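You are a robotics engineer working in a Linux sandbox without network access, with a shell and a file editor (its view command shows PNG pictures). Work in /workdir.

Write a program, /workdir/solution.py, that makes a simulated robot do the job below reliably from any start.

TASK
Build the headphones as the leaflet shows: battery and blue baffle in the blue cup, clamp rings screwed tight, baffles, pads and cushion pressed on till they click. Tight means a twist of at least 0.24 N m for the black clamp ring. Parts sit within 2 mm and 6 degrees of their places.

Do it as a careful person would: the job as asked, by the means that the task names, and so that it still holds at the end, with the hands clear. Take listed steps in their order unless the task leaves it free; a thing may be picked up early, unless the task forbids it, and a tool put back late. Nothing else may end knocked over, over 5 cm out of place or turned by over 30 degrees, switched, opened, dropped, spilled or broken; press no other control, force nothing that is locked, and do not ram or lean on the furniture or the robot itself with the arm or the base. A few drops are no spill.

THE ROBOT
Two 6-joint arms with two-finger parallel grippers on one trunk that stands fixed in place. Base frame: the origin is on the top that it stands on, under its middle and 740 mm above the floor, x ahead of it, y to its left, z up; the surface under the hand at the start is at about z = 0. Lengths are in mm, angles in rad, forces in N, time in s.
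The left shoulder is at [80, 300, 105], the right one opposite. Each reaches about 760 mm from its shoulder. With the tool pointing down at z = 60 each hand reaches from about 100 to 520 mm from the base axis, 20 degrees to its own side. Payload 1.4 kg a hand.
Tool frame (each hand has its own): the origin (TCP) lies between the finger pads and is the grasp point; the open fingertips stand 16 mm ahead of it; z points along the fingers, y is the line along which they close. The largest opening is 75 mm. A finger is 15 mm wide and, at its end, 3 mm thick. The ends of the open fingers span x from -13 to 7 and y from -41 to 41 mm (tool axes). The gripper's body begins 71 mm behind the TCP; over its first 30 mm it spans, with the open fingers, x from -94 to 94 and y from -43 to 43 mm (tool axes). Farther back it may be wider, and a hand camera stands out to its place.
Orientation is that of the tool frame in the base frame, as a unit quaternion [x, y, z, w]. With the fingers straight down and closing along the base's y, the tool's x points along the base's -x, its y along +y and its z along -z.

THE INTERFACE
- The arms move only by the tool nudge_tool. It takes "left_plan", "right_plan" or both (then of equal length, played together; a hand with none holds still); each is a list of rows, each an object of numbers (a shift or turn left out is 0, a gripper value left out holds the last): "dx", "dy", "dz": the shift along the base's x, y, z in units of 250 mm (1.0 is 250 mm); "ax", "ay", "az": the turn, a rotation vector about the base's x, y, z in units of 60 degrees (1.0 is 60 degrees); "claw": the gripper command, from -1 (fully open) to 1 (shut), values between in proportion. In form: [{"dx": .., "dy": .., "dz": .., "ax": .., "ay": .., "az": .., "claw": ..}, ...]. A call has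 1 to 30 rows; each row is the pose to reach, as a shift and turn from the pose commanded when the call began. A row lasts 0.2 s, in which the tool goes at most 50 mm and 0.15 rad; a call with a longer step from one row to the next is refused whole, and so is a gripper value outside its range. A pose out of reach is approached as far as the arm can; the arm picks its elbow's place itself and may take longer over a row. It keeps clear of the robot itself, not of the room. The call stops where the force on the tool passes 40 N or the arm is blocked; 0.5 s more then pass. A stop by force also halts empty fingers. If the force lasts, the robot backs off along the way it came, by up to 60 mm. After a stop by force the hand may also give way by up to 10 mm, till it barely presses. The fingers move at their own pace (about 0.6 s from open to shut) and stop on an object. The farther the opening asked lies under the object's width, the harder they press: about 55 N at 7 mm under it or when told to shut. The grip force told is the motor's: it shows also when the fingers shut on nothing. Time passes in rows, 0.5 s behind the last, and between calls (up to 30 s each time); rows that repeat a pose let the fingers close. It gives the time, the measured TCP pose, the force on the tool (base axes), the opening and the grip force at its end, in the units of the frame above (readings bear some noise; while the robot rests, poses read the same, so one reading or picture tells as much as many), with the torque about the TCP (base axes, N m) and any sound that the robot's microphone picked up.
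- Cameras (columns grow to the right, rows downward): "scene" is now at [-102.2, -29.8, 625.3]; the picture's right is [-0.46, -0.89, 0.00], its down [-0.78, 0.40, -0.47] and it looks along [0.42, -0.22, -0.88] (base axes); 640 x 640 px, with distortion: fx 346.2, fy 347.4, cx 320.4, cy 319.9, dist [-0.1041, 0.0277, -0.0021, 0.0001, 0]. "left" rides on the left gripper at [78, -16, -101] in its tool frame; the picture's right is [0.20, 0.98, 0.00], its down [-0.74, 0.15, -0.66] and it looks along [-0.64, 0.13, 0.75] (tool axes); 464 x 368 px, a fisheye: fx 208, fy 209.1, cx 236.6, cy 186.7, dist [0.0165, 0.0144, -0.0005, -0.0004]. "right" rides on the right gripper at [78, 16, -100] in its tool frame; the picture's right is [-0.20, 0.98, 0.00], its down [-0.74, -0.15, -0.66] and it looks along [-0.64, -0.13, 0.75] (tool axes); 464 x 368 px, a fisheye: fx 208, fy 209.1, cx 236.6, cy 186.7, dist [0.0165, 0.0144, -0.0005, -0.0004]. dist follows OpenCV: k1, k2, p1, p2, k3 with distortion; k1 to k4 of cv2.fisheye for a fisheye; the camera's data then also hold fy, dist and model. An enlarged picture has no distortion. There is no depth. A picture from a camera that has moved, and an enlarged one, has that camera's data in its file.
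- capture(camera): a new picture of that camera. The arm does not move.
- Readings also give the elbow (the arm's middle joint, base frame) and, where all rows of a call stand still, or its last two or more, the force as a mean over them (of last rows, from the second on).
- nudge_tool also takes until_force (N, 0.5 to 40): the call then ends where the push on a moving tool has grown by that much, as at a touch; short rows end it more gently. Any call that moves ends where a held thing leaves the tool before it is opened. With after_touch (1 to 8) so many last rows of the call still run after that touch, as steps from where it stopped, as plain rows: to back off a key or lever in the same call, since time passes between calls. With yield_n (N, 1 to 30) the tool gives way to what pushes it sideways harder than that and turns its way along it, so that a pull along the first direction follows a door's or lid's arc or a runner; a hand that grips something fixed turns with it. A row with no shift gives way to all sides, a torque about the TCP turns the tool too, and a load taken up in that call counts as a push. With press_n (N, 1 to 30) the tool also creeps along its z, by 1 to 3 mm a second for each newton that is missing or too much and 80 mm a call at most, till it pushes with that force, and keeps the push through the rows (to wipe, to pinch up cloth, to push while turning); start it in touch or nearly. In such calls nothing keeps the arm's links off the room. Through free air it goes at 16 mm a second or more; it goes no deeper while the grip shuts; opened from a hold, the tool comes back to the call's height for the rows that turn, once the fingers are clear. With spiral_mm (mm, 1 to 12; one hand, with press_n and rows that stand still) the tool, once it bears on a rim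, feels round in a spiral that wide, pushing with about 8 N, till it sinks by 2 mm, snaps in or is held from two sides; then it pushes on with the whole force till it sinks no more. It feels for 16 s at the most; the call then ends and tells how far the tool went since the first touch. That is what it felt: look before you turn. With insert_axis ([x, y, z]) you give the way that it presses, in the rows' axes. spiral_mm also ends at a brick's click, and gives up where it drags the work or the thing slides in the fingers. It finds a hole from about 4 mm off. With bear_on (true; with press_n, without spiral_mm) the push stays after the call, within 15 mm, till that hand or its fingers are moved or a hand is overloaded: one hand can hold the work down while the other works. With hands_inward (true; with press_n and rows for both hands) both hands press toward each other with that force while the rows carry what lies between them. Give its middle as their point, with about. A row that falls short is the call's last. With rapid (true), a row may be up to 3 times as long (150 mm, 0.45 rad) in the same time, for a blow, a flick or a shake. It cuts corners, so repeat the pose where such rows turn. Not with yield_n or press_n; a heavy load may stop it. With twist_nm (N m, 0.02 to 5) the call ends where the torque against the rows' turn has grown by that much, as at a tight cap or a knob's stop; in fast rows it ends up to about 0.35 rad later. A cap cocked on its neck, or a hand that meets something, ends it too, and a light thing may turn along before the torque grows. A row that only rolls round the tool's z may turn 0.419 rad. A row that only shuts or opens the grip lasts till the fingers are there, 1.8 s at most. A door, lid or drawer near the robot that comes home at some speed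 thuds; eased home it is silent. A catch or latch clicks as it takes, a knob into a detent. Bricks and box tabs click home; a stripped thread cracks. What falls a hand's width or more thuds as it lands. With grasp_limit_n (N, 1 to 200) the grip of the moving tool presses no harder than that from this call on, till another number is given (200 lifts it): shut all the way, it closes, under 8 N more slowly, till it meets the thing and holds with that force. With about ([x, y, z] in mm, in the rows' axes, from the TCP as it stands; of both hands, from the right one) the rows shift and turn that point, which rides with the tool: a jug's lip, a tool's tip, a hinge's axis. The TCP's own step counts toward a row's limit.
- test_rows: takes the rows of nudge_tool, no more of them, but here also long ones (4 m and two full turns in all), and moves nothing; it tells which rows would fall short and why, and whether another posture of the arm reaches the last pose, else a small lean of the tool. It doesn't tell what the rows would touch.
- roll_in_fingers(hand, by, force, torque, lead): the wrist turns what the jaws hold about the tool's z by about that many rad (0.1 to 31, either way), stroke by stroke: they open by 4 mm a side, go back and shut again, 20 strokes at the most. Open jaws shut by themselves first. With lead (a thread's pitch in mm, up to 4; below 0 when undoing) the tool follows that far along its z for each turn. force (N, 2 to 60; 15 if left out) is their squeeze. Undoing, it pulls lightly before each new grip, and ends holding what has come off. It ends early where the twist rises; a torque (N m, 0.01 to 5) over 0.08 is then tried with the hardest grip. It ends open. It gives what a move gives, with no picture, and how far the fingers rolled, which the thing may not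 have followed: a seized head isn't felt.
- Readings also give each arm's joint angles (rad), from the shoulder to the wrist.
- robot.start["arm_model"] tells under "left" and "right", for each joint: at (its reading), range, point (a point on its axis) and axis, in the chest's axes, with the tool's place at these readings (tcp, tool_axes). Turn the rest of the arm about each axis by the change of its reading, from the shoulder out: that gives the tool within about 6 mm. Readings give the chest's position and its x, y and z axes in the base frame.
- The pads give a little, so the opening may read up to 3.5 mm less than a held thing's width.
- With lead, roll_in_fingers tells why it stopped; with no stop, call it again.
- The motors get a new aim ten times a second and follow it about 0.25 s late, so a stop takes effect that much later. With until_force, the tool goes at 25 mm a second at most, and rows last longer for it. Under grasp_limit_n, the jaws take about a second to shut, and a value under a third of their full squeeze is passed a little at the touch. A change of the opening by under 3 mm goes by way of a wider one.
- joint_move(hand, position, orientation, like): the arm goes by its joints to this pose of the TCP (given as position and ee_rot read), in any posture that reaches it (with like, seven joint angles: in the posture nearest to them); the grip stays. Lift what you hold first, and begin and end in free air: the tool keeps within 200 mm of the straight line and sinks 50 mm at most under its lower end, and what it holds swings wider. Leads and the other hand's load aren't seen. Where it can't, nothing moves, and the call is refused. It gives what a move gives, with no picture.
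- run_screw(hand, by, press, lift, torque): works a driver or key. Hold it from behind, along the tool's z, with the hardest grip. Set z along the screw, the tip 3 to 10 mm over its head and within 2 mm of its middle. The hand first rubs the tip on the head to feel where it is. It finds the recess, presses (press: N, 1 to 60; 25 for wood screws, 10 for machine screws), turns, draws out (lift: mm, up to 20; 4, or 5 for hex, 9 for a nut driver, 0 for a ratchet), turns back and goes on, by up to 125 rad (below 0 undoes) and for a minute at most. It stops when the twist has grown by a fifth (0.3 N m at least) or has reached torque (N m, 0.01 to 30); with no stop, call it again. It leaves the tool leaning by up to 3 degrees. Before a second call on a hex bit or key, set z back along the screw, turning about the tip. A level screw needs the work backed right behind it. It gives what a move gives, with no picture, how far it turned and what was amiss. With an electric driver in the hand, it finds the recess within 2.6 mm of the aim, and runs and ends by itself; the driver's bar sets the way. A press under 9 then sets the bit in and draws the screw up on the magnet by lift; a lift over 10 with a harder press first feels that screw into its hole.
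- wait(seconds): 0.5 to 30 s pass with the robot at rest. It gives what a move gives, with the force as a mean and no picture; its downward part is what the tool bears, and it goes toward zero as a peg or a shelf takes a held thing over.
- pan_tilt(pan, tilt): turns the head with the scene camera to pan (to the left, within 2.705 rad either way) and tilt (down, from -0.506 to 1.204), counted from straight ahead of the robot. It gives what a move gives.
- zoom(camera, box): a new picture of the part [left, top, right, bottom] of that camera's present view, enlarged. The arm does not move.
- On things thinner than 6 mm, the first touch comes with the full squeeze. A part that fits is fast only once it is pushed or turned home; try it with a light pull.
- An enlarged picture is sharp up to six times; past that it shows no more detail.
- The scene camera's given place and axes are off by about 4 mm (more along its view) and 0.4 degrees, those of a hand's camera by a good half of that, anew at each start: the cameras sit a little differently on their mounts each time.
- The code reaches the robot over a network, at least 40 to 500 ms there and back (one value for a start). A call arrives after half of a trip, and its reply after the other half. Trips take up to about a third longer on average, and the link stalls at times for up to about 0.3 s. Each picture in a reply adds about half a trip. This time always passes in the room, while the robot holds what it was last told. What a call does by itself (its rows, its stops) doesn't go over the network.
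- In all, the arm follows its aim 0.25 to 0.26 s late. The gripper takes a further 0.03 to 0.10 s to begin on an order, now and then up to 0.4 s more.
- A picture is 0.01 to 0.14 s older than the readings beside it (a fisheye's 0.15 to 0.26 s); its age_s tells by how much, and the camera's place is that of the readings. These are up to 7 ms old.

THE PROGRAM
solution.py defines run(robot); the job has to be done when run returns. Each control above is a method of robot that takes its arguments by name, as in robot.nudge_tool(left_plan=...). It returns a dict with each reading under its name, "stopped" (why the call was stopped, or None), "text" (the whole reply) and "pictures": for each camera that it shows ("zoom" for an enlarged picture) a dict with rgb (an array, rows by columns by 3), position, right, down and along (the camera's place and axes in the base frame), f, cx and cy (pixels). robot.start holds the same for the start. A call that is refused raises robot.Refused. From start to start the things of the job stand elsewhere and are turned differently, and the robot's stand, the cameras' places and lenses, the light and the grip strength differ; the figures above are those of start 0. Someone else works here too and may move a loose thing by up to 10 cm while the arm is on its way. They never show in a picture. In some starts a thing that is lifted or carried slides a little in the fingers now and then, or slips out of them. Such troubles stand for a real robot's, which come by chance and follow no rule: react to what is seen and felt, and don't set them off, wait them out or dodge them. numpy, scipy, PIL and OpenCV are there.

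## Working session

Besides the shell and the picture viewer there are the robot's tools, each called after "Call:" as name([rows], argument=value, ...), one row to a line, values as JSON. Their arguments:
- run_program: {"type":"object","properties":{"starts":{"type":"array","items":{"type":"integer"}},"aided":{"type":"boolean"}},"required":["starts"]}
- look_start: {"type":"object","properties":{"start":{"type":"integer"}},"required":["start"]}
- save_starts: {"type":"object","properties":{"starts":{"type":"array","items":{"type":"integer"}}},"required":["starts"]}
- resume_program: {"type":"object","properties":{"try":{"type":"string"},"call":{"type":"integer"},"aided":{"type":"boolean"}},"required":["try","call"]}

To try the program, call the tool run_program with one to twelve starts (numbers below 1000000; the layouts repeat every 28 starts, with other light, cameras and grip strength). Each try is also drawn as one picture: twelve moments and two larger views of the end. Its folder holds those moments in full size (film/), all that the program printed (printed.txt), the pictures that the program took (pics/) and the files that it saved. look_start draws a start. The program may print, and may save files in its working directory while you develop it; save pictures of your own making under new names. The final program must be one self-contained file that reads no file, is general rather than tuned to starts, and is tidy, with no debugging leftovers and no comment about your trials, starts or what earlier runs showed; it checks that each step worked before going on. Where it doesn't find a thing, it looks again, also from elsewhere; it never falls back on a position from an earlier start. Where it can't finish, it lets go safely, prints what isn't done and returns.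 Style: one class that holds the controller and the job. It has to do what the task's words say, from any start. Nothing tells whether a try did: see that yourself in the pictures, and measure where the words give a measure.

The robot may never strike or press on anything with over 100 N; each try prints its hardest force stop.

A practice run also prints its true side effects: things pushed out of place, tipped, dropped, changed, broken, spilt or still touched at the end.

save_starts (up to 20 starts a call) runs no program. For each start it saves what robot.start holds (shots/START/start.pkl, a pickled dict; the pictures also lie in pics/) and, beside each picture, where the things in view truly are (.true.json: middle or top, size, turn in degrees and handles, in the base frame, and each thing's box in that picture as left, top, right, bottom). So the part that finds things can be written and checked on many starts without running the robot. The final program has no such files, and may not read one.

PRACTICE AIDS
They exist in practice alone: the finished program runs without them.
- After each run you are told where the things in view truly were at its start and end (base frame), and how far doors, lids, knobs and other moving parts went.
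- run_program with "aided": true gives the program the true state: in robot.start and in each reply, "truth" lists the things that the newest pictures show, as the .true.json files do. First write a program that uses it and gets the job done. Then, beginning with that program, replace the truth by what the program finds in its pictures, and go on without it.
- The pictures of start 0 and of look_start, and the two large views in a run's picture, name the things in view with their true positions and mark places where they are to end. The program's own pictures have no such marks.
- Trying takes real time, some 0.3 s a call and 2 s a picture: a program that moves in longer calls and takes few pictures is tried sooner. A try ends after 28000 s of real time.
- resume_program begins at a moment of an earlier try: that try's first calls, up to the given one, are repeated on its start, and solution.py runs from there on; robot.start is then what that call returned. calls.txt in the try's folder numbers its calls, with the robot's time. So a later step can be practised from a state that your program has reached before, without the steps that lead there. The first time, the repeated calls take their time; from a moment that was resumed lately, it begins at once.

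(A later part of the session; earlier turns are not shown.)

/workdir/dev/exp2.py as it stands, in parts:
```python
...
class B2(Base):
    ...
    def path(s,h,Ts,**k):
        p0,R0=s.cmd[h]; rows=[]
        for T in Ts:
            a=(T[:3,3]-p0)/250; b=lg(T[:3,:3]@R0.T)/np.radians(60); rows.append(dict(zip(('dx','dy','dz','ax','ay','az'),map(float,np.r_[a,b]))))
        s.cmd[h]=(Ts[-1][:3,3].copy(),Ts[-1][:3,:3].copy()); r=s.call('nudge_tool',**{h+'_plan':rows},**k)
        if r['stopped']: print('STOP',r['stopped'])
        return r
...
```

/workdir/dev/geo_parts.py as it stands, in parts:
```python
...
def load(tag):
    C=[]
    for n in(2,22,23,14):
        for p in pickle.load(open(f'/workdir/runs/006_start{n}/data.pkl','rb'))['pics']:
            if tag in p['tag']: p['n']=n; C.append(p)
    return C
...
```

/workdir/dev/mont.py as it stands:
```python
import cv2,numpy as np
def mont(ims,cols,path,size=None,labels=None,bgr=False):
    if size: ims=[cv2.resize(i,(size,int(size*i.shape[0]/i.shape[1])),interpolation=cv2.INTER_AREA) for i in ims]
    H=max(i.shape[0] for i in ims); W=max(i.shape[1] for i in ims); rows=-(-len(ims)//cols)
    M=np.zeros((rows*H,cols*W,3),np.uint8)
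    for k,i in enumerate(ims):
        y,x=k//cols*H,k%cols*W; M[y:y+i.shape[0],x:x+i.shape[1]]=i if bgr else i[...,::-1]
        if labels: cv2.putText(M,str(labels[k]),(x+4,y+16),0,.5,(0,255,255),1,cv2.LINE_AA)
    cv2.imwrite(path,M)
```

View /tmp/m.png

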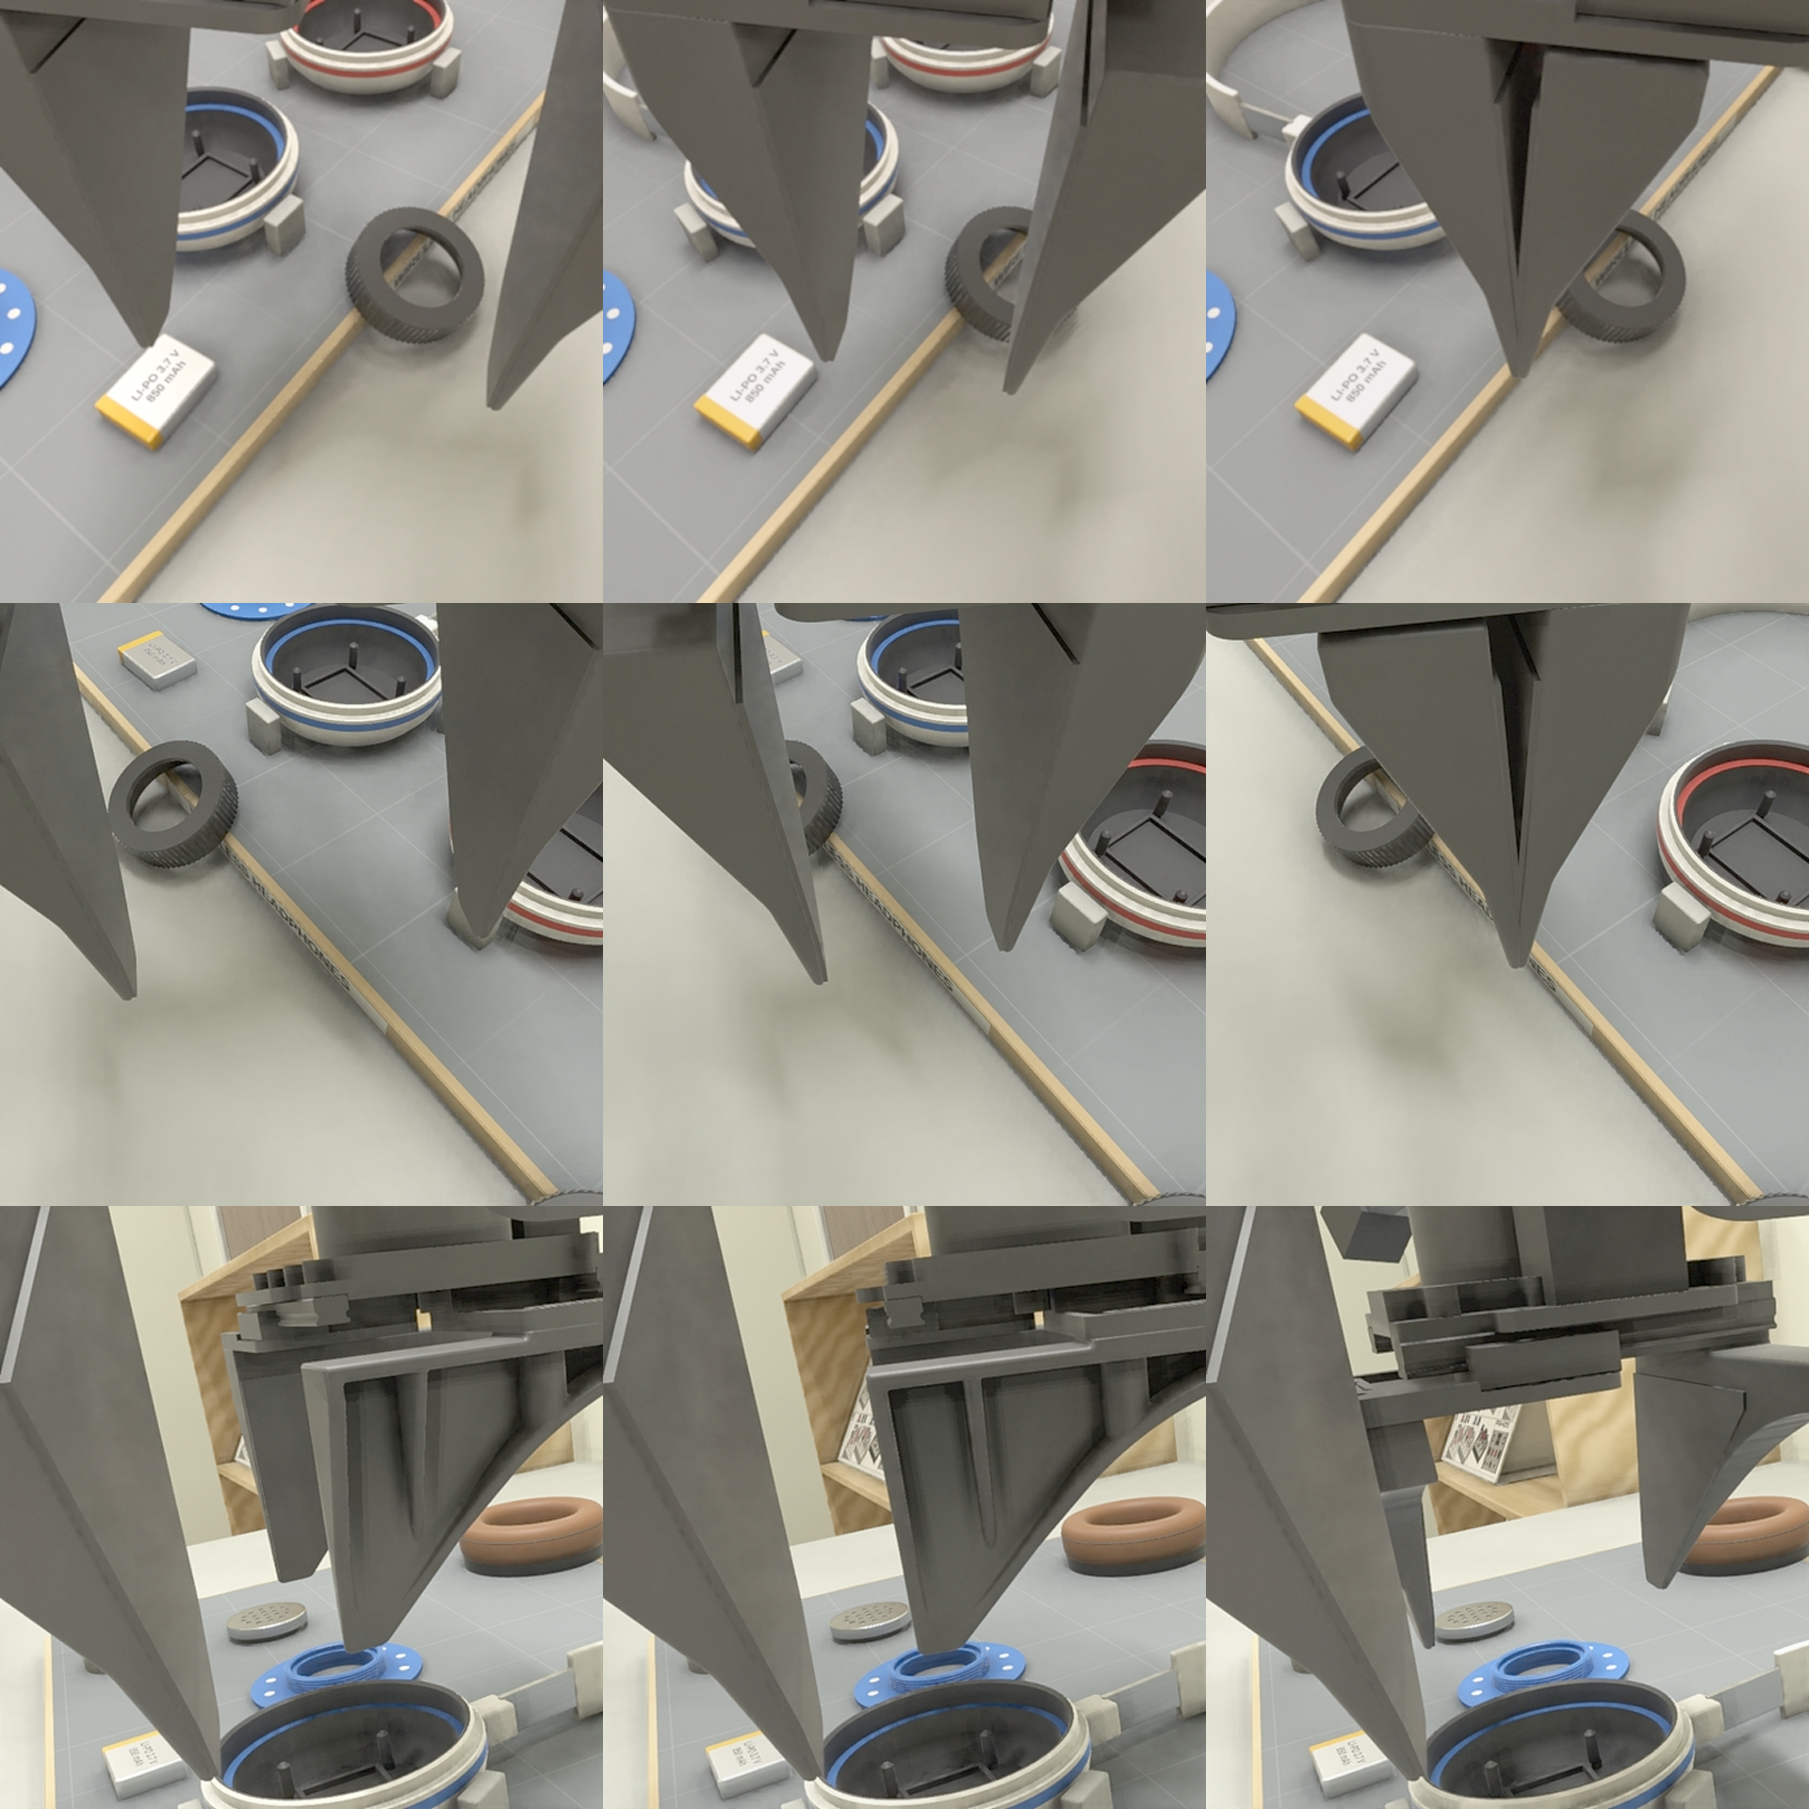

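```bash
mkdir -p /workdir/src && cd /workdir/src && cat > 10_math.py <<'E'
"""Builds the headphones of the leaflet with two arms, guided by the head camera and the hand cameras.

Every part is described by a few solids.  Fitting their outlines to a picture gives its pose.  The fixed cups
calibrate the arms, so all motion is planned in true poses.  Lengths are in mm, angles in rad.
"""
from types import SimpleNamespace as Record

import cv2
import numpy as np
from numpy import pi
from numpy.linalg import inv, norm
from scipy.spatial.transform import Rotation


# ---------------------------------------------------------------- poses

def pose(shift=(0, 0, 0), turn=(0, 0, 0)):
    """4x4 pose from a shift and a rotation vector."""
    T = np.eye(4)
    T[:3, :3] = cv2.Rodrigues(np.array(turn, float))[0]
    T[:3, 3] = shift
    return T


def axes_pose(origin, axes):
    """4x4 pose from an origin and three nearly orthogonal axes."""
    u, _, v = np.linalg.svd(np.array(axes, float).T)
    T = pose(origin)
    T[:3, :3] = u @ v
    return T


def twist(T):
    """Shift and rotation vector of a pose, as six numbers."""
    return np.r_[T[:3, 3], Rotation.from_matrix(T[:3, :3]).as_rotvec()]


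def carry(T, points):
    return points @ T[:3, :3].T + T[:3, 3]


def unit(v):
    return v / (norm(v, axis=-1, keepdims=True) + 1e-12)


def dot(a, b):
    return (a * b).sum(-1)


def wrap(angle):
    return (angle + pi) % (2 * pi) - pi


def spread(*sigmas):
    """Covariance of independent errors."""
    return np.diag(np.square(np.array(sigmas, float)))


E
cat > 20_shape.py <<'E'
# ---------------------------------------------------------------- shapes

def hoop(r, z, tint=(0, 0, 0), rho=0., span=pi, edges='all'):
    """A solid ring (a disc if r is one number) or an arc of +-span.  rho rounds its edges."""
    r = r if np.ndim(r) else (-r, r)
    return Record(round=True, box=np.array([r, (-span, span), z], float), tint=tint, rho=rho, edges=edges)


def block(x, y, z, tint=(0, 0, 0), rho=0., edges='all'):
    """A solid box.  edges tells which edges show: 'all', 'top' or 'none'."""
    return Record(round=False, box=np.array([x, y, z], float), tint=tint, rho=rho, edges=edges)


def edge_samples(solid, pitch=3.):
    """Rows of (point, tangent, the two face normals, rounding) along the edges of a solid."""
    middle, half = solid.box.mean(1), np.diff(solid.box)[:, 0] / 2
    scale = np.array([1, solid.box[0, 1] if solid.round else 1, 1])
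    closed = solid.round and half[1] >= pi
    core = np.maximum(half - solid.rho / scale * [1, not closed, 1], 0)
    for along in [1] if closed else range(3):
        a, b = [k for k in range(3) if k != along]
        count = int(np.ceil(2 * core[along] * scale[along] / pitch - .01))
        for sa, sb in (-1, -1), (-1, 1), (1, -1), (1, 1):
            corner = np.zeros(3)
            corner[[a, b]] = sa, sb
            points = np.tile(middle + corner * core, (count, 1))
            points[:, along] += core[along] * ((2 * np.arange(count) + 1) / max(count, 1) - 1)
            if solid.edges == 'none' or (solid.edges == 'top' and corner[2] <= 0):
                continue
            for u, v, z in points:
                if solid.round and u <= 0:
                    continue
                c, s = (np.cos(v), np.sin(v)) if solid.round else (1, 0)
                frame = np.array([[c, s, 0], [-s, c, 0], [0, 0, 1]])
                point = [u * c, u * s, z] if solid.round else [u, v, z]
                yield np.r_[point, frame[along], sa * frame[a], sb * frame[b], solid.rho]


def shape(*solids):
    edges = np.array([row for solid in solids for row in edge_samples(solid)]).reshape(-1, 13)
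    return Record(solids=solids, edges=edges, tints=np.array([s.tint for s in solids], float))


def distances(model, points):
    """Signed distance of the points from each solid of a shape (first axis: the solids)."""
    x, y, z = np.moveaxis(points.astype(np.float32), -1, 0)
    r = np.hypot(x, y)
    out = []
    for solid in model.solids:
        (mu, mv, mz), (hu, hv, hz) = solid.box.mean(1).tolist(), (np.diff(solid.box)[:, 0] / 2).tolist()
        gaps = [abs((r if solid.round else x) - mu) - hu, abs(z - mz) - hz]
        if not solid.round:
            gaps.append(abs(y - mv) - hv)
        elif hv < pi:
            gaps.append((abs(np.arctan2(y, x)) - hv) * r)
        gaps = np.array(gaps) + np.float32(solid.rho)
        out.append(np.sqrt((np.maximum(gaps, 0) ** 2).sum(0)) + np.minimum(gaps.max(0), 0) - solid.rho)
    return np.array(out)


E
cat > 30_vision.py <<'E'
# ---------------------------------------------------------------- vision

RAY = np.array([.4, .8, 1.3, 2, 3, 4.5, 6.5, 9, 12, 15, 18, 21, 25, 29, 34, 40, 48, 58, 70])
RAY = np.r_[-RAY[::-1], 0, RAY]


def project(view, points):
    """Pixels of world points in a view."""
    x, y, z = np.moveaxis(carry(inv(view.pose), points), -1, 0)
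    lens = view.lens
    if lens.get('model') == 'fisheye':
        r = np.hypot(x, y) + 1e-9
        angle = np.arctan2(r, z)
        gain = angle * np.polyval([*lens['dist'][::-1], 1], angle ** 2) / r
        x, y = x * gain, y * gain
    else:
        x, y = x / np.maximum(z, 1), y / np.maximum(z, 1)
    if lens.get('model') == 'radial':
        k1, k2, p1, p2, k3 = lens['dist']
        r2 = np.minimum(x * x + y * y, 2.5)
        gain = np.polyval([k3, k2, k1, 1], r2)
        x, y = x * gain + 2 * p1 * x * y + p2 * (r2 + 2 * x * x), y * gain + p1 * (r2 + 2 * y * y) + 2 * p2 * x * y
    return np.stack([lens['f'] * x + lens['cx'], lens.get('fy', lens['f']) * y + lens['cy']], -1)


def sample(image, pixels):
    flat = pixels.astype(np.float32).reshape(-1, pixels.shape[-2], 2)
    values = cv2.remap(image, flat[..., 0], flat[..., 1], cv2.INTER_LINEAR, borderMode=cv2.BORDER_REPLICATE)
    return values.reshape(pixels.shape[:-1] + image.shape[2:])


def in_frame(view, pixels, margin=3):
    return ((pixels > margin) & (pixels < np.array(view.rgb.shape[1::-1]) - 1 - margin)).all(-1)


def unblocked(view, points):
    """Which world points none of the view's blockers (signed distance functions) hides."""
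    toward = unit(view.pose[:3, 3] - points)
    rays = points[:, None] + toward[:, None] * np.r_[1.5:60:2.5, 60:130:5][:, None]
    free = np.ones(len(points), bool)
    for blocker in view.blockers:
        free &= blocker(rays).min(1) > .4
    return free


def outline(view, model, T, most=400):
    """The edges of a shape at pose T that show: rows of (point, tangent, colour step across the edge)."""
    edges = model.edges[np.linspace(0, len(model.edges) - 1, min(len(model.edges), 2 * most)).astype(int)]
    core, tangent, face1, face2, rho = np.split(edges, [3, 6, 9, 12], axis=1)
    sight = unit(core - carry(inv(T), view.pose[:3, 3]))
    side = unit(np.cross(tangent, sight))
    flip = np.where(dot(side, face1 + face2) < 0, -1, 1)[:, None]
    side, tangent = side * flip, tangent * flip
    keep = (rho[:, 0] == 0) | (np.minimum(dot(side, face1), dot(side, face2)) > -.02)
    point, tangent, side, sight = (core + rho * side)[keep], tangent[keep], side[keep], sight[keep]
    rays = (point[:, None] + side[:, None] * np.array([[-.5], [.06], [.5]]))[:, :, None]
    gaps = distances(model, rays + sight[:, None, None] * RAY[:, None])
    inside = gaps.min(0) < 0
    first, hit = inside.argmax(-1), inside.any(-1)
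    tint = model.tints[np.take_along_axis(gaps.argmin(0), first[..., None], -1)[..., 0]] * hit[..., None]
    rows = np.c_[point, tangent, unit(tint[:, 0] - tint[:, 2])][~hit[:, 1] | (RAY[first[:, 1]] > -.7)]
    world = carry(T, rows[:, :3])
    return rows[in_frame(view, project(view, world)) & unblocked(view, world)]


def edge_pixels(view, rows, T):
    """Pixels of outline rows, and the unit normals there that point away from the solid."""
    pixels = project(view, carry(T, rows[:, :3]))
    along = unit(project(view, carry(T, rows[:, :3] + .1 * rows[:, 3:6])) - pixels)
    return pixels, np.c_[along[:, 1], -along[:, 0]]


def contrast(step, expected):
    """How strongly a colour step agrees with the expected one (any step counts where none is expected)."""
    return np.where(expected.any(-1), dot(step, expected), norm(step, axis=-1) * .58)


def find_edges(view, rows, T, reach):
    """The best edge within reach pixels of each outline point: its pixel, its normal, and whether there is one."""
    pixels, normal = edge_pixels(view, rows, T)
    offsets = np.arange(-reach - 1.5, reach + 1.51, .5)
    colours = sample(view.rgb, pixels[:, None] + offsets[:, None] * normal[:, None])
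    strength = contrast(colours[:, :-2] - colours[:, 2:], rows[:, None, 6:9])
    before, here, after = strength[:, :-2], strength[:, 1:-1], strength[:, 2:]
    offsets = offsets[2:-2]
    peaks = np.maximum(here, 0) * ((here >= before) & (here >= after))
    best = np.arange(len(rows)), (np.sqrt(peaks) * np.exp(-(offsets / reach) ** 2 / 2)).argmax(1)
    bend = np.minimum(before[best] - 2 * here[best] + after[best], -1e-6)
    offset = offsets[best[1]] + .5 * np.clip(.5 * (before[best] - after[best]) / bend, -1, 1)
    return pixels + offset[:, None] * normal, normal, peaks[best] > 1.5


def fit(view, model, start, prior, reaches=(8, 5, 3, 2, 1.5), mean=None, most=400):
    """Refines the pose of a shape on the edges of a view.  prior is the covariance of its twist about mean."""
    mean = start if mean is None else mean
    x, weight = twist(inv(mean) @ start), inv(prior)
    nudges = np.diag([.01] * 3 + [1e-4] * 3)
    for turn, reach in enumerate(reaches):
        T = mean @ pose(x[:3], x[3:])
        if turn % 2 == 0:
            rows = model(view, T) if callable(model) else outline(view, model, T, most)
        if len(rows) < 12:
            return Record(pose=start, score=0., count=0, info=np.zeros((6, 6)))
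        found, normal, ok = find_edges(view, rows, T, reach)
        trials = np.array([carry(mean @ pose(y[:3], y[3:]), rows[ok, :3]) for y in [x, *(x + nudges)]])
        misses = dot(project(view, trials) - found[ok], normal[ok])
        miss, slope = misses[0], (misses[1:] - misses[0]).T / np.diag(nudges)
        for width in reach, reach / 2, reach / 4, reach / 4:
            trust = 1 / (1 + (miss / max(width, .4)) ** 2) / max(width, 1) ** 2
            info = slope.T @ (slope * trust[:, None])
            step = -np.linalg.solve(info + weight, slope.T @ (trust * miss) + weight @ x)
            x, miss = x + step, miss + slope @ step
    count = (abs(miss) < .8).sum()
    return Record(pose=mean @ pose(x[:3], x[3:]), score=count / len(rows), count=count, info=info)


def slide(view, model, T, reach):
    """The pose, shifted across the line of sight by up to reach pixels, at which the outline meets most edges."""
    rows = model(view, T) if callable(model) else outline(view, model, T, 110)
    if len(rows) < 12:
        return T
    stride = max(1, round(reach / 25))
    soft = cv2.GaussianBlur(view.rgb, (0, 0), max(1.2, stride))
    pixels, normal = edge_pixels(view, rows, T)
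    steps = np.arange(-reach, reach + .1, stride)
    shifts = np.stack(np.meshgrid(steps, steps), -1).reshape(-1, 1, 2)
    step = sample(soft, pixels + shifts - stride * normal) - sample(soft, pixels + shifts + stride * normal)
    shift = shifts[np.clip(contrast(step, rows[:, 6:9]), -8, 8).sum(1).argmax(), 0]
    middle = carry(T, rows[:, :3].mean(0))
    sight = unit(middle - view.pose[:3, 3])
    across = view.pose[:3, :2].T - np.outer(view.pose[:3, :2].T @ sight, sight)
    slope = (project(view, middle + across) - project(view, middle)).T
    return pose(np.linalg.solve(slope, shift) @ across) @ T


E
cd ../dev && cat > core.py <<'E'
import glob,pickle,sys,os
for _f in sorted(glob.glob('/workdir/src/*.py')):
    if os.environ.get('UPTO','99')>=os.path.basename(_f)[:2]: exec(compile(open(_f).read(),_f,'exec'))
from mont import mont
np.set_printoptions(precision=2,suppress=True,linewidth=220)
def V(c):
    v=Record(lens={k:c[k] for k in c if k!='rgb'},raw=c['rgb'],rgb=cv2.GaussianBlur(c['rgb'].astype(np.float32),(0,0),.7),pose=axes_pose(c['position'],[c['right'],c['down'],c['along']]),blockers=[])
    return v
def drawv(v,items,scale=1.5,flip=True):
    im=cv2.resize(np.clip(getattr(v,'raw',v.rgb),0,255).astype(np.uint8),None,fx=scale,fy=scale,interpolation=cv2.INTER_CUBIC)
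    for m,T in items:
        rows=m(v,T) if callable(m) else outline(v,m,T)
        if not len(rows): continue
        for u,w in zip((project(v,carry(T,rows[:,:3]))+.5)*scale-.5,rows[:,6:9]): cv2.circle(im,(int(u[0]*16),int(u[1]*16)),12,(0,255,0) if w.any() else (255,0,255),-1,cv2.LINE_AA,4)
    return np.ascontiguousarray(im[::-1,::-1]) if flip else im
def loadv(tag):
    C=[]
    for n in(2,22,23,14):
        for p in pickle.load(open(f'/workdir/runs/006_start{n}/data.pkl','rb'))['pics']:
            if tag in p['tag']: v=V(p); v.n=n; v.P=p['P']; v.tag=p['tag']; v.true=[t for t in p['truth'] if norm(np.array(t['centre'])-p['P'])<3]; C.append(v)
    return C
def bundle(C,build,g,free,its=6,prior=spread(20,20,20,.1,.1,.1),reaches=(4,3,2,2,1.5,1.5,1.5,1.5,1.5,1.5),quiet=False):
    """C: views with .T ; build(g dict)->shape"""
    g=dict(g); ng=len(free); h=np.array([.01]*3+[1e-4]*3)
    def pts(m,v,T,idx,flip):
        e=m.edges[idx]; sight=unit(e[:,:3]-carry(inv(T),v.pose[:3,3])); side=unit(np.cross(e[:,3:6],sight))*flip
        return e[:,:3]+e[:,12:13]*side
    for it in range(its):
        n=ng+6*len(C); A=np.zeros((n,n)); B=np.zeros(n); rs=[]; m=build(g); ms=[]
        for k in free:
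            for d in(.002,-.002):
                mm=build({**g,k:g[k]+d})
                if len(mm.edges)==len(m.edges): break
            ms.append((mm,d))
        for k,v in enumerate(C):
            T=v.T; rows=outline(v,m,T,2000); U,N,ok=find_edges(v,rows,T,reaches[it]); rows,U,N=rows[ok],U[ok],N[ok]
            e=m.edges; sight=unit(e[:,:3]-carry(inv(T),v.pose[:3,3])); side=unit(np.cross(e[:,3:6],sight)); fl=np.where(dot(side,e[:,6:9]+e[:,9:12])<0,-1,1)[:,None]
            from scipy.spatial import cKDTree
            idx=cKDTree(e[:,:3]+e[:,12:13]*side*fl).query(rows[:,:3])[1]
            f=lambda x,mm:dot(project(v,carry(T@pose(x[:3],x[3:]),pts(mm,v,T,idx,fl[idx])))-U,N)
            z=np.zeros(6); r=f(z,m); J=np.stack([(f(z,mm)-r)/d for mm,d in ms]+[(f(np.eye(6)[j]*h[j],m)-r)/h[j] for j in range(6)],1)
            w=1/(1+(r/max(reaches[it]/3,.5))**2); I=np.r_[:ng,ng+6*k:ng+6*k+6]
            A[np.ix_(I,I)]+=J.T@(J*w[:,None]); B[I]+=J.T@(w*r); rs.append(r)
        A+=np.diag(np.r_[np.ones(ng)*2,np.tile(1/np.diag(prior),len(C))]); x=-np.linalg.solve(A,B)
        for j,k in enumerate(free): g[k]+=x[j]
        for k,v in enumerate(C): v.T=v.T@pose(x[ng+6*k:ng+6*k+3],x[ng+6*k+3:ng+6*k+6])
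    sd=np.sqrt(np.diag(inv(A))[:ng])
    print(', '.join('%s=%.2f(%.2f)'%(k,g[k],s) for k,s in zip(free,sd)),'med',np.median(abs(np.concatenate(rs))).round(3)); return g
def multi(v,m,T,prior,starts,reach=50):
    o=[fit(v,m,slide(v,m,T@s,reach),prior,most=150) for s in starts]; b=max(o,key=lambda f:f.score)
    return fit(v,m,b.pose,prior,(3,2,1.5))
E
cat > /tmp/a.py <<'E'
import sys,time; sys.path.insert(0,'/workdir/dev')
from core import *
BR=(1,0,-1)
def pad(g): return shape(hoop((g['ri'],g['ro']),(g['z1'],g['top']),BR,rho=g['rho']),hoop((g['ri2'],g['rw']),(g['zb'],g['z2']),BR,edges='none'),hoop((44,g['rb']),(0,g['zb'])))
g=dict(ri=27,ro=47.3,z1=9,top=29,rho=9.5,ri2=36,rw=46.4,zb=9,z2=18,rb=46.5)
C=loadv('pad'); m=pad(g); t=time.time()
for v in C:
    f=multi(v,m,pose(v.P-[0,0,14.5]),spread(20,20,20,.1,.1,1e-4),[pose()],60); v.T=f.pose; print('%.2f'%f.score,end=' ')
print(time.time()-t)
g=bundle(C,pad,g,['ri','z1','top','rho','zb','rb'],8,spread(20,20,20,.1,.1,1e-4)); m=pad(g)
mont([drawv(v,[(m,v.T)]) for v in C[:6]],3,'/tmp/m.png')
E
python3 /tmp/a.py
```

```text
0.30 0.30 0.34 0.39 0.40 0.37 0.40 0.35 0.29 0.37 0.39 0.31 0.36 0.39 0.30 0.36 0.43 0.33 0.30 0.29 0.33 0.7433581352233887
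ri=29.38(0.03), z1=5.92(0.30), top=30.22(0.29), rho=7.24(0.27), zb=8.21(0.71), rb=45.94(0.05) med 0.22
```

View /tmp/m.png

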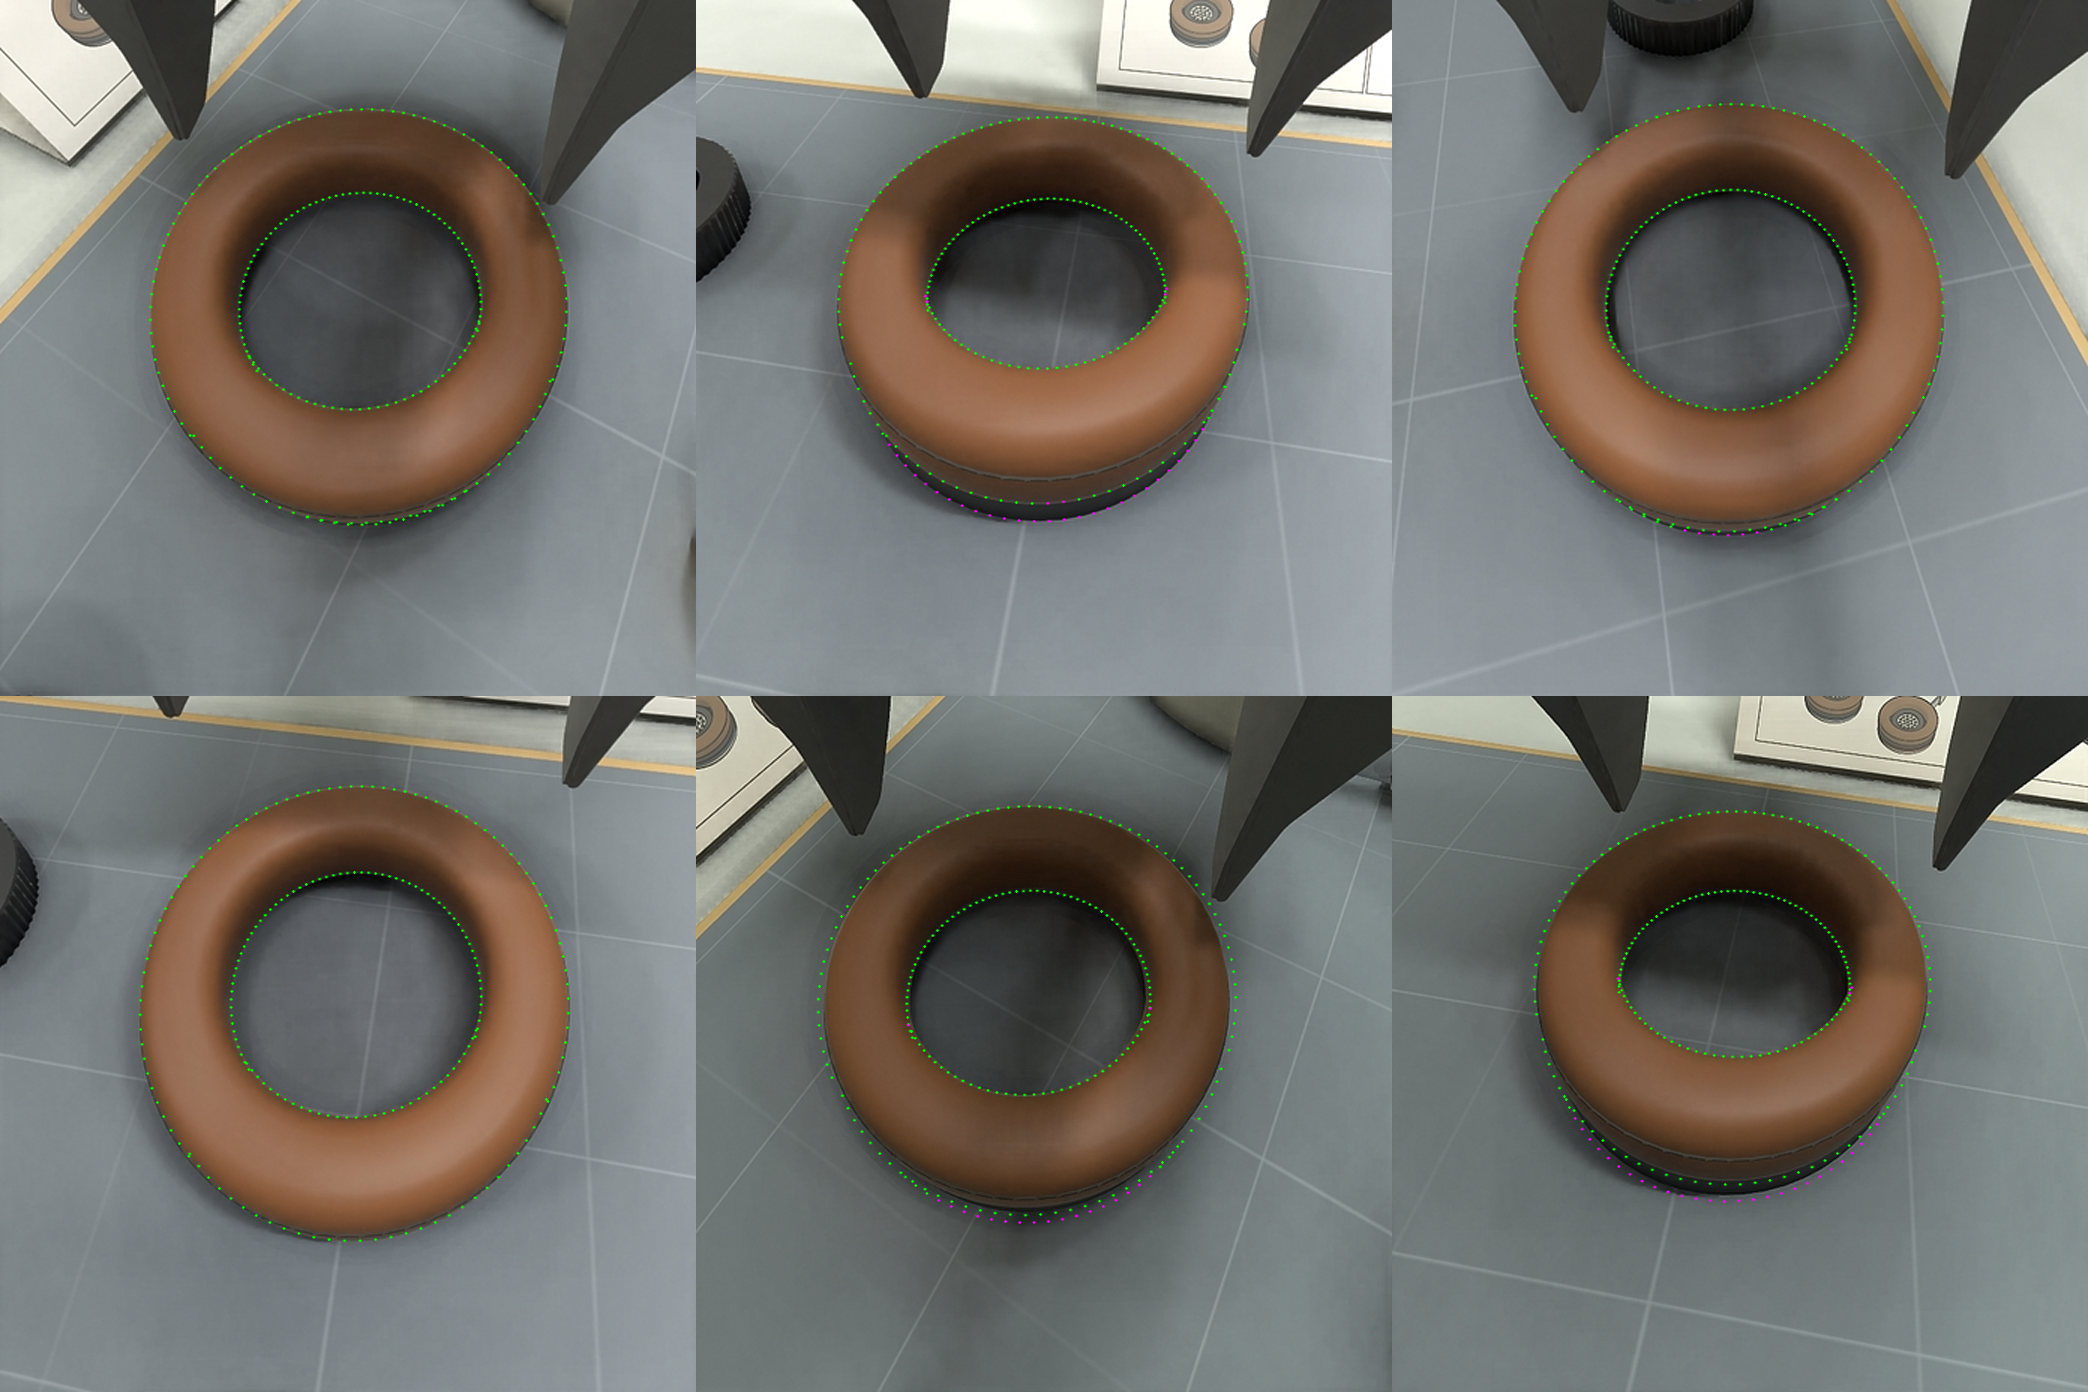

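```bash
cd /workdir/dev && cat > /tmp/a.py <<'E'
import sys,time; sys.path.insert(0,'/workdir/dev')
from core import *
BR=(1,0,-1); GO=(.5,.5,-1); GR=(-1,1,0)
def pad(g): return shape(hoop((g['ri'],g['ro']),(g['z1'],g['top']),BR,rho=g['rho']),hoop((38,g['rw']),(g['zb'],16),BR,edges='none'),hoop((44,g['rb']),(0,g['zb'])))
g=dict(ri=29.4,ro=47.3,z1=6,top=30,rho=7.3,rw=45.8,zb=8.2,rb=46)
C=loadv('pad'); R=spread(20,20,20,.1,.1,1e-4); ims=[]
for _ in range(2):
    m=pad(g)
    for v in C:
        f=multi(v,m,pose(v.P-[0,0,14.5]),R,[pose()],60); v.T=f.pose; print('%.2f'%f.score,end=' ')
    g=bundle(C,pad,g,['ri','z1','top','rho','zb','rb'],8,R)
m=pad(g); ims+=[drawv(v,[(m,v.T)],1) for v in C[4:6]]
def bat(g): return shape(block((-18,18),(-g['w'],g['w']),(0,g['h']),rho=g['rho']),block((-18.02,g['o']),(-g['w']-.02,g['w']+.02),(0,g['h']+.02),(1,.3,-1.3),rho=g['rho'],edges='none'),block((-17,g['o']),(-12,12),(8.5,g['h']+.03),(1,.3,-1.3),edges='top'))
g=dict(w=13,h=9,rho=1.2,o=-12); C=loadv('battery'); m=bat(g); R6=spread(20,20,20,.1,.1,.1)
for v in C:
    f=multi(v,m,pose(v.P-[0,0,4.5],[0,0,np.radians(v.true[0]['yaw'])]),R6,[pose()],60); v.T=f.pose; print('%.2f'%f.score,end=' ')
g=bundle(C,bat,g,['w','h','rho','o'],8); m=bat(g); ims+=[drawv(v,[(m,v.T)],1) for v in C[:2]]
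def mod(g): return shape(block((-18,18),(-g['w'],g['w']),(0,g['t']),GR),block((g['a'],g['b']),(-g['c'],g['c']),(g['t'],g['h']),GO,edges='top'))
g=dict(w=13,t=2,a=-11.5,b=11.5,c=11.5,h=9); C=loadv('module'); m=mod(g)
for v in C:
    f=multi(v,m,pose(v.P-[0,0,4.5],[0,0,np.radians(v.true[0]['yaw'])]),R6,[pose()],60); v.T=f.pose; print('%.2f'%f.score,end=' ')
g=bundle(C,mod,g,['w','t','a','b','c','h'],8); m=mod(g); ims+=[drawv(v,[(m,v.T)],1) for v in C[:2]]
mont(ims,3,'/tmp/m.png')
for v in loadv('cushion'): print(v.n,v.true[:1])
E
python3 /tmp/a.py | uniq
```

```text
0.90 0.91 0.87 0.92 0.92 0.94 0.88 0.90 0.85 0.92 0.33 0.91 0.92 0.89 0.89 0.90 0.92 0.89 0.89 0.90 0.92 ri=29.32(0.03), z1=4.73(0.26), top=31.16(0.26), rho=8.83(0.24), zb=7.75(0.15), rb=45.82(0.05) med 0.165
0.92 0.95 0.89 0.90 0.91 0.96 0.89 0.88 0.83 0.43 0.31 0.90 0.95 0.89 0.90 0.92 0.94 0.92 0.95 0.88 0.93 ri=29.31(0.03), z1=4.87(0.26), top=31.26(0.25), rho=8.80(0.24), zb=7.95(0.15), rb=45.79(0.05) med 0.174
0.83 0.52 0.74 0.50 w=12.99(0.04), h=9.48(0.27), rho=1.32(0.20), o=-12.02(0.06) med 0.268
0.54 0.62 0.64 0.62 w=13.08(0.04), t=0.66(0.19), a=-11.80(0.08), b=11.77(0.09), c=11.79(0.04), h=8.10(0.15) med 0.343
2 [{'name': 'headband cushion', 'centre': [332.0, -354.0, 20.0], 'size': [96.0, 31.0, 31.0], 'yaw': -128.0, 'tilt': 91, 'foot_top_z': [-11.0, 52.0]}]
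22 [{'name': 'headband cushion', 'centre': [368.0, -326.0, 28.0], 'size': [96.0, 31.0, 31.0], 'yaw': -40.0, 'tilt': 0, 'foot_top_z': [12.0, 43.0]}]
23 [{'name': 'headband cushion', 'centre': [482.0, -420.0, 28.0], 'size': [96.0, 31.0, 31.0], 'yaw': 144.0, 'tilt': 0, 'foot_top_z': [12.0, 43.0]}]
14 [{'name': 'headband cushion', 'centre': [375.0, -352.0, 21.0], 'size': [96.0, 31.0, 31.0], 'yaw': 124.0, 'tilt': 90, 'foot_top_z': [-12.0, 53.0]}]
```

View /tmp/m.png

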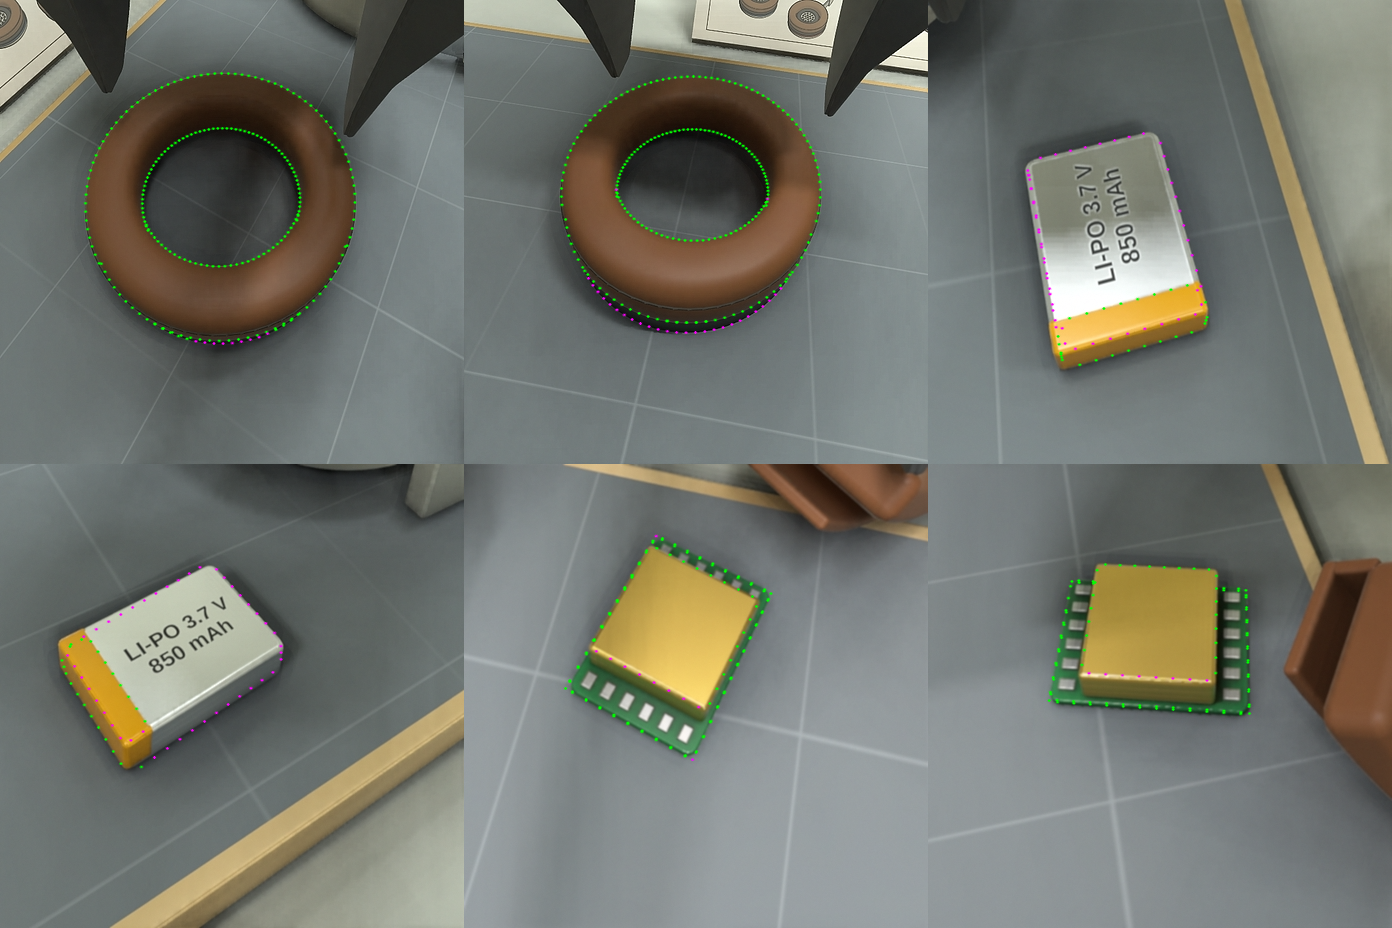

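```bash
cd /workdir/src && python3 - <<'E'
s=open('20_shape.py').read()
s=s.replace('''def hoop(r, z, tint=(0, 0, 0), rho=0., span=pi, edges='all'):
    """A solid ring (a disc if r is one number) or an arc of +-span.  rho rounds its edges."""
    r = r if np.ndim(r) else (-r, r)
    return Record(round=True, box=np.array([r, (-span, span), z], float), tint=tint, rho=rho, edges=edges)


def block(x, y, z, tint=(0, 0, 0), rho=0., edges='all'):
    """A solid box.  edges tells which edges show: 'all', 'top' or 'none'."""
    return Record(round=False, box=np.array([x, y, z], float), tint=tint, rho=rho, edges=edges)
''','''ALL, TOP, OUTER, INNER_TOP, OUTER_TOP = (0, 0, 0), (0, 0, 1), (1, 0, 0), (-1, 0, 1), (1, 0, 1)


def block(x, y, z, tint=(0, 0, 0), edges=ALL, rho=0.):
    """A solid box with its edges rounded by rho.  edges names the faces whose edges show (None: no edge does)."""
    return Record(round=False, at=(0, 0), box=np.array([x, y, z], float), tint=tint, rho=rho, edges=edges)


def hoop(r, z, tint=(0, 0, 0), edges=ALL, rho=0., span=pi, at=(0, 0)):
    """A solid ring (a disc if r is one number), or an arc of +-span of one, round the upright axis through at."""
    r = r if np.ndim(r) else (-r, r)
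    return Record(round=True, at=at, box=np.array([r, (-span, span), z], float), tint=tint, rho=rho, edges=edges)
''')
s=s.replace('''            if solid.edges == 'none' or (solid.edges == 'top' and corner[2] <= 0):
''','''            if solid.edges is None or corner @ solid.edges < np.abs(solid.edges).sum():
''')
s=s.replace("point = [u * c, u * s, z] if","point = [solid.at[0] + u * c, solid.at[1] + u * s, z] if")
s=s.replace('''    x, y, z = np.moveaxis(points.astype(np.float32), -1, 0)
    r = np.hypot(x, y)
    out = []
    for solid in model.solids:
''','''    px, py, z = np.moveaxis(points, -1, 0).astype(np.float32)
    out = []
    for solid in model.solids:
        x, y = px - solid.at[0], py - solid.at[1]
        r = np.sqrt(x * x + y * y)
''')
open('20_shape.py','w').write(s)
E
cd ../dev; cat > /tmp/a.py <<'E'
import sys,time; sys.path.insert(0,'/workdir/dev')
from core import *
BR=(1,0,-1)
def cu(g):
    at=(-80,0)
    return shape(hoop((g['a'],g['b']),(0,g['h']),BR,rho=g['rho'],span=g['s']/80,at=at),hoop((g['c'],g['d']),(g['z'],g['h2']),BR,rho=.9,span=g['s2']/80,at=at),hoop((g['b']-1,g['d']-1),(g['h2']-3,g['h2']),BR,TOP,rho=.9,span=g['s2']/80,at=at))
g=dict(a=66,b=77,h=31,rho=2.5,s=47,c=83,d=85.5,z=7,h2=31,s2=47)
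C=loadv('cushion'); R=spread(20,20,20,.15,.15,.15)
for it in range(3):
    m=cu(g)
    for v in C:
        t=v.true[0]; y=np.radians(t['yaw'])
        if t['tilt']: S=[pose(turn=[0,0,y+k*pi+pi/2])@pose(turn=[r,0,0])@pose(turn=[0,pi/2,0])@pose([9.5,0,-15.5]) for k in range(2) for r in(-.3,-.15,0,.15,.3)]
        else: S=[pose(turn=[0,0,y+k*pi+pi/2])@pose([9.5,0,-15.5]) for k in range(2)]
        f=multi(v,m,pose(v.P),R,S,50); v.T=f.pose; v.s=f.score; print('%.2f'%f.score,end=' ')
    g=bundle([v for v in C if v.s>.6*max(v.s for v in C)],cu,g,['a','h','rho','s','c','d','z','h2','s2'],8,R,reaches=(6,5,4,3,2,2,1.5,1.5))
m=cu(g); mont([drawv(v,[(m,v.T)],1) for v in C[::2]+C[5:6]],4,'/tmp/m.png')
E
python3 /tmp/a.py
```

```text
0.67 0.71 0.75 0.69 0.53 0.70 0.54 0.65 0.66 0.65 0.82 0.84 0.77 0.62 a=66.64(0.10), h=30.45(0.16), rho=1.95(0.18), s=47.19(0.22), c=83.64(0.10), d=85.80(0.10), z=7.77(0.11), h2=30.90(0.15), s2=47.35(0.19) med 0.279
0.85 0.82 0.82 0.89 0.82 0.65 0.43 0.70 0.75 0.78 0.86 0.81 0.88 0.59 a=66.68(0.10), h=30.13(0.16), rho=1.99(0.17), s=46.83(0.23), c=83.11(0.11), d=85.67(0.09), z=7.74(0.11), h2=30.58(0.15), s2=47.01(0.20) med 0.27
0.85 0.81 0.80 0.91 0.81 0.65 0.74 0.73 0.81 0.76 0.92 0.85 0.86 0.56 a=66.65(0.10), h=30.25(0.15), rho=2.08(0.17), s=46.96(0.22), c=83.09(0.11), d=85.70(0.09), z=7.77(0.10), h2=30.69(0.15), s2=47.06(0.19) med 0.272
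```

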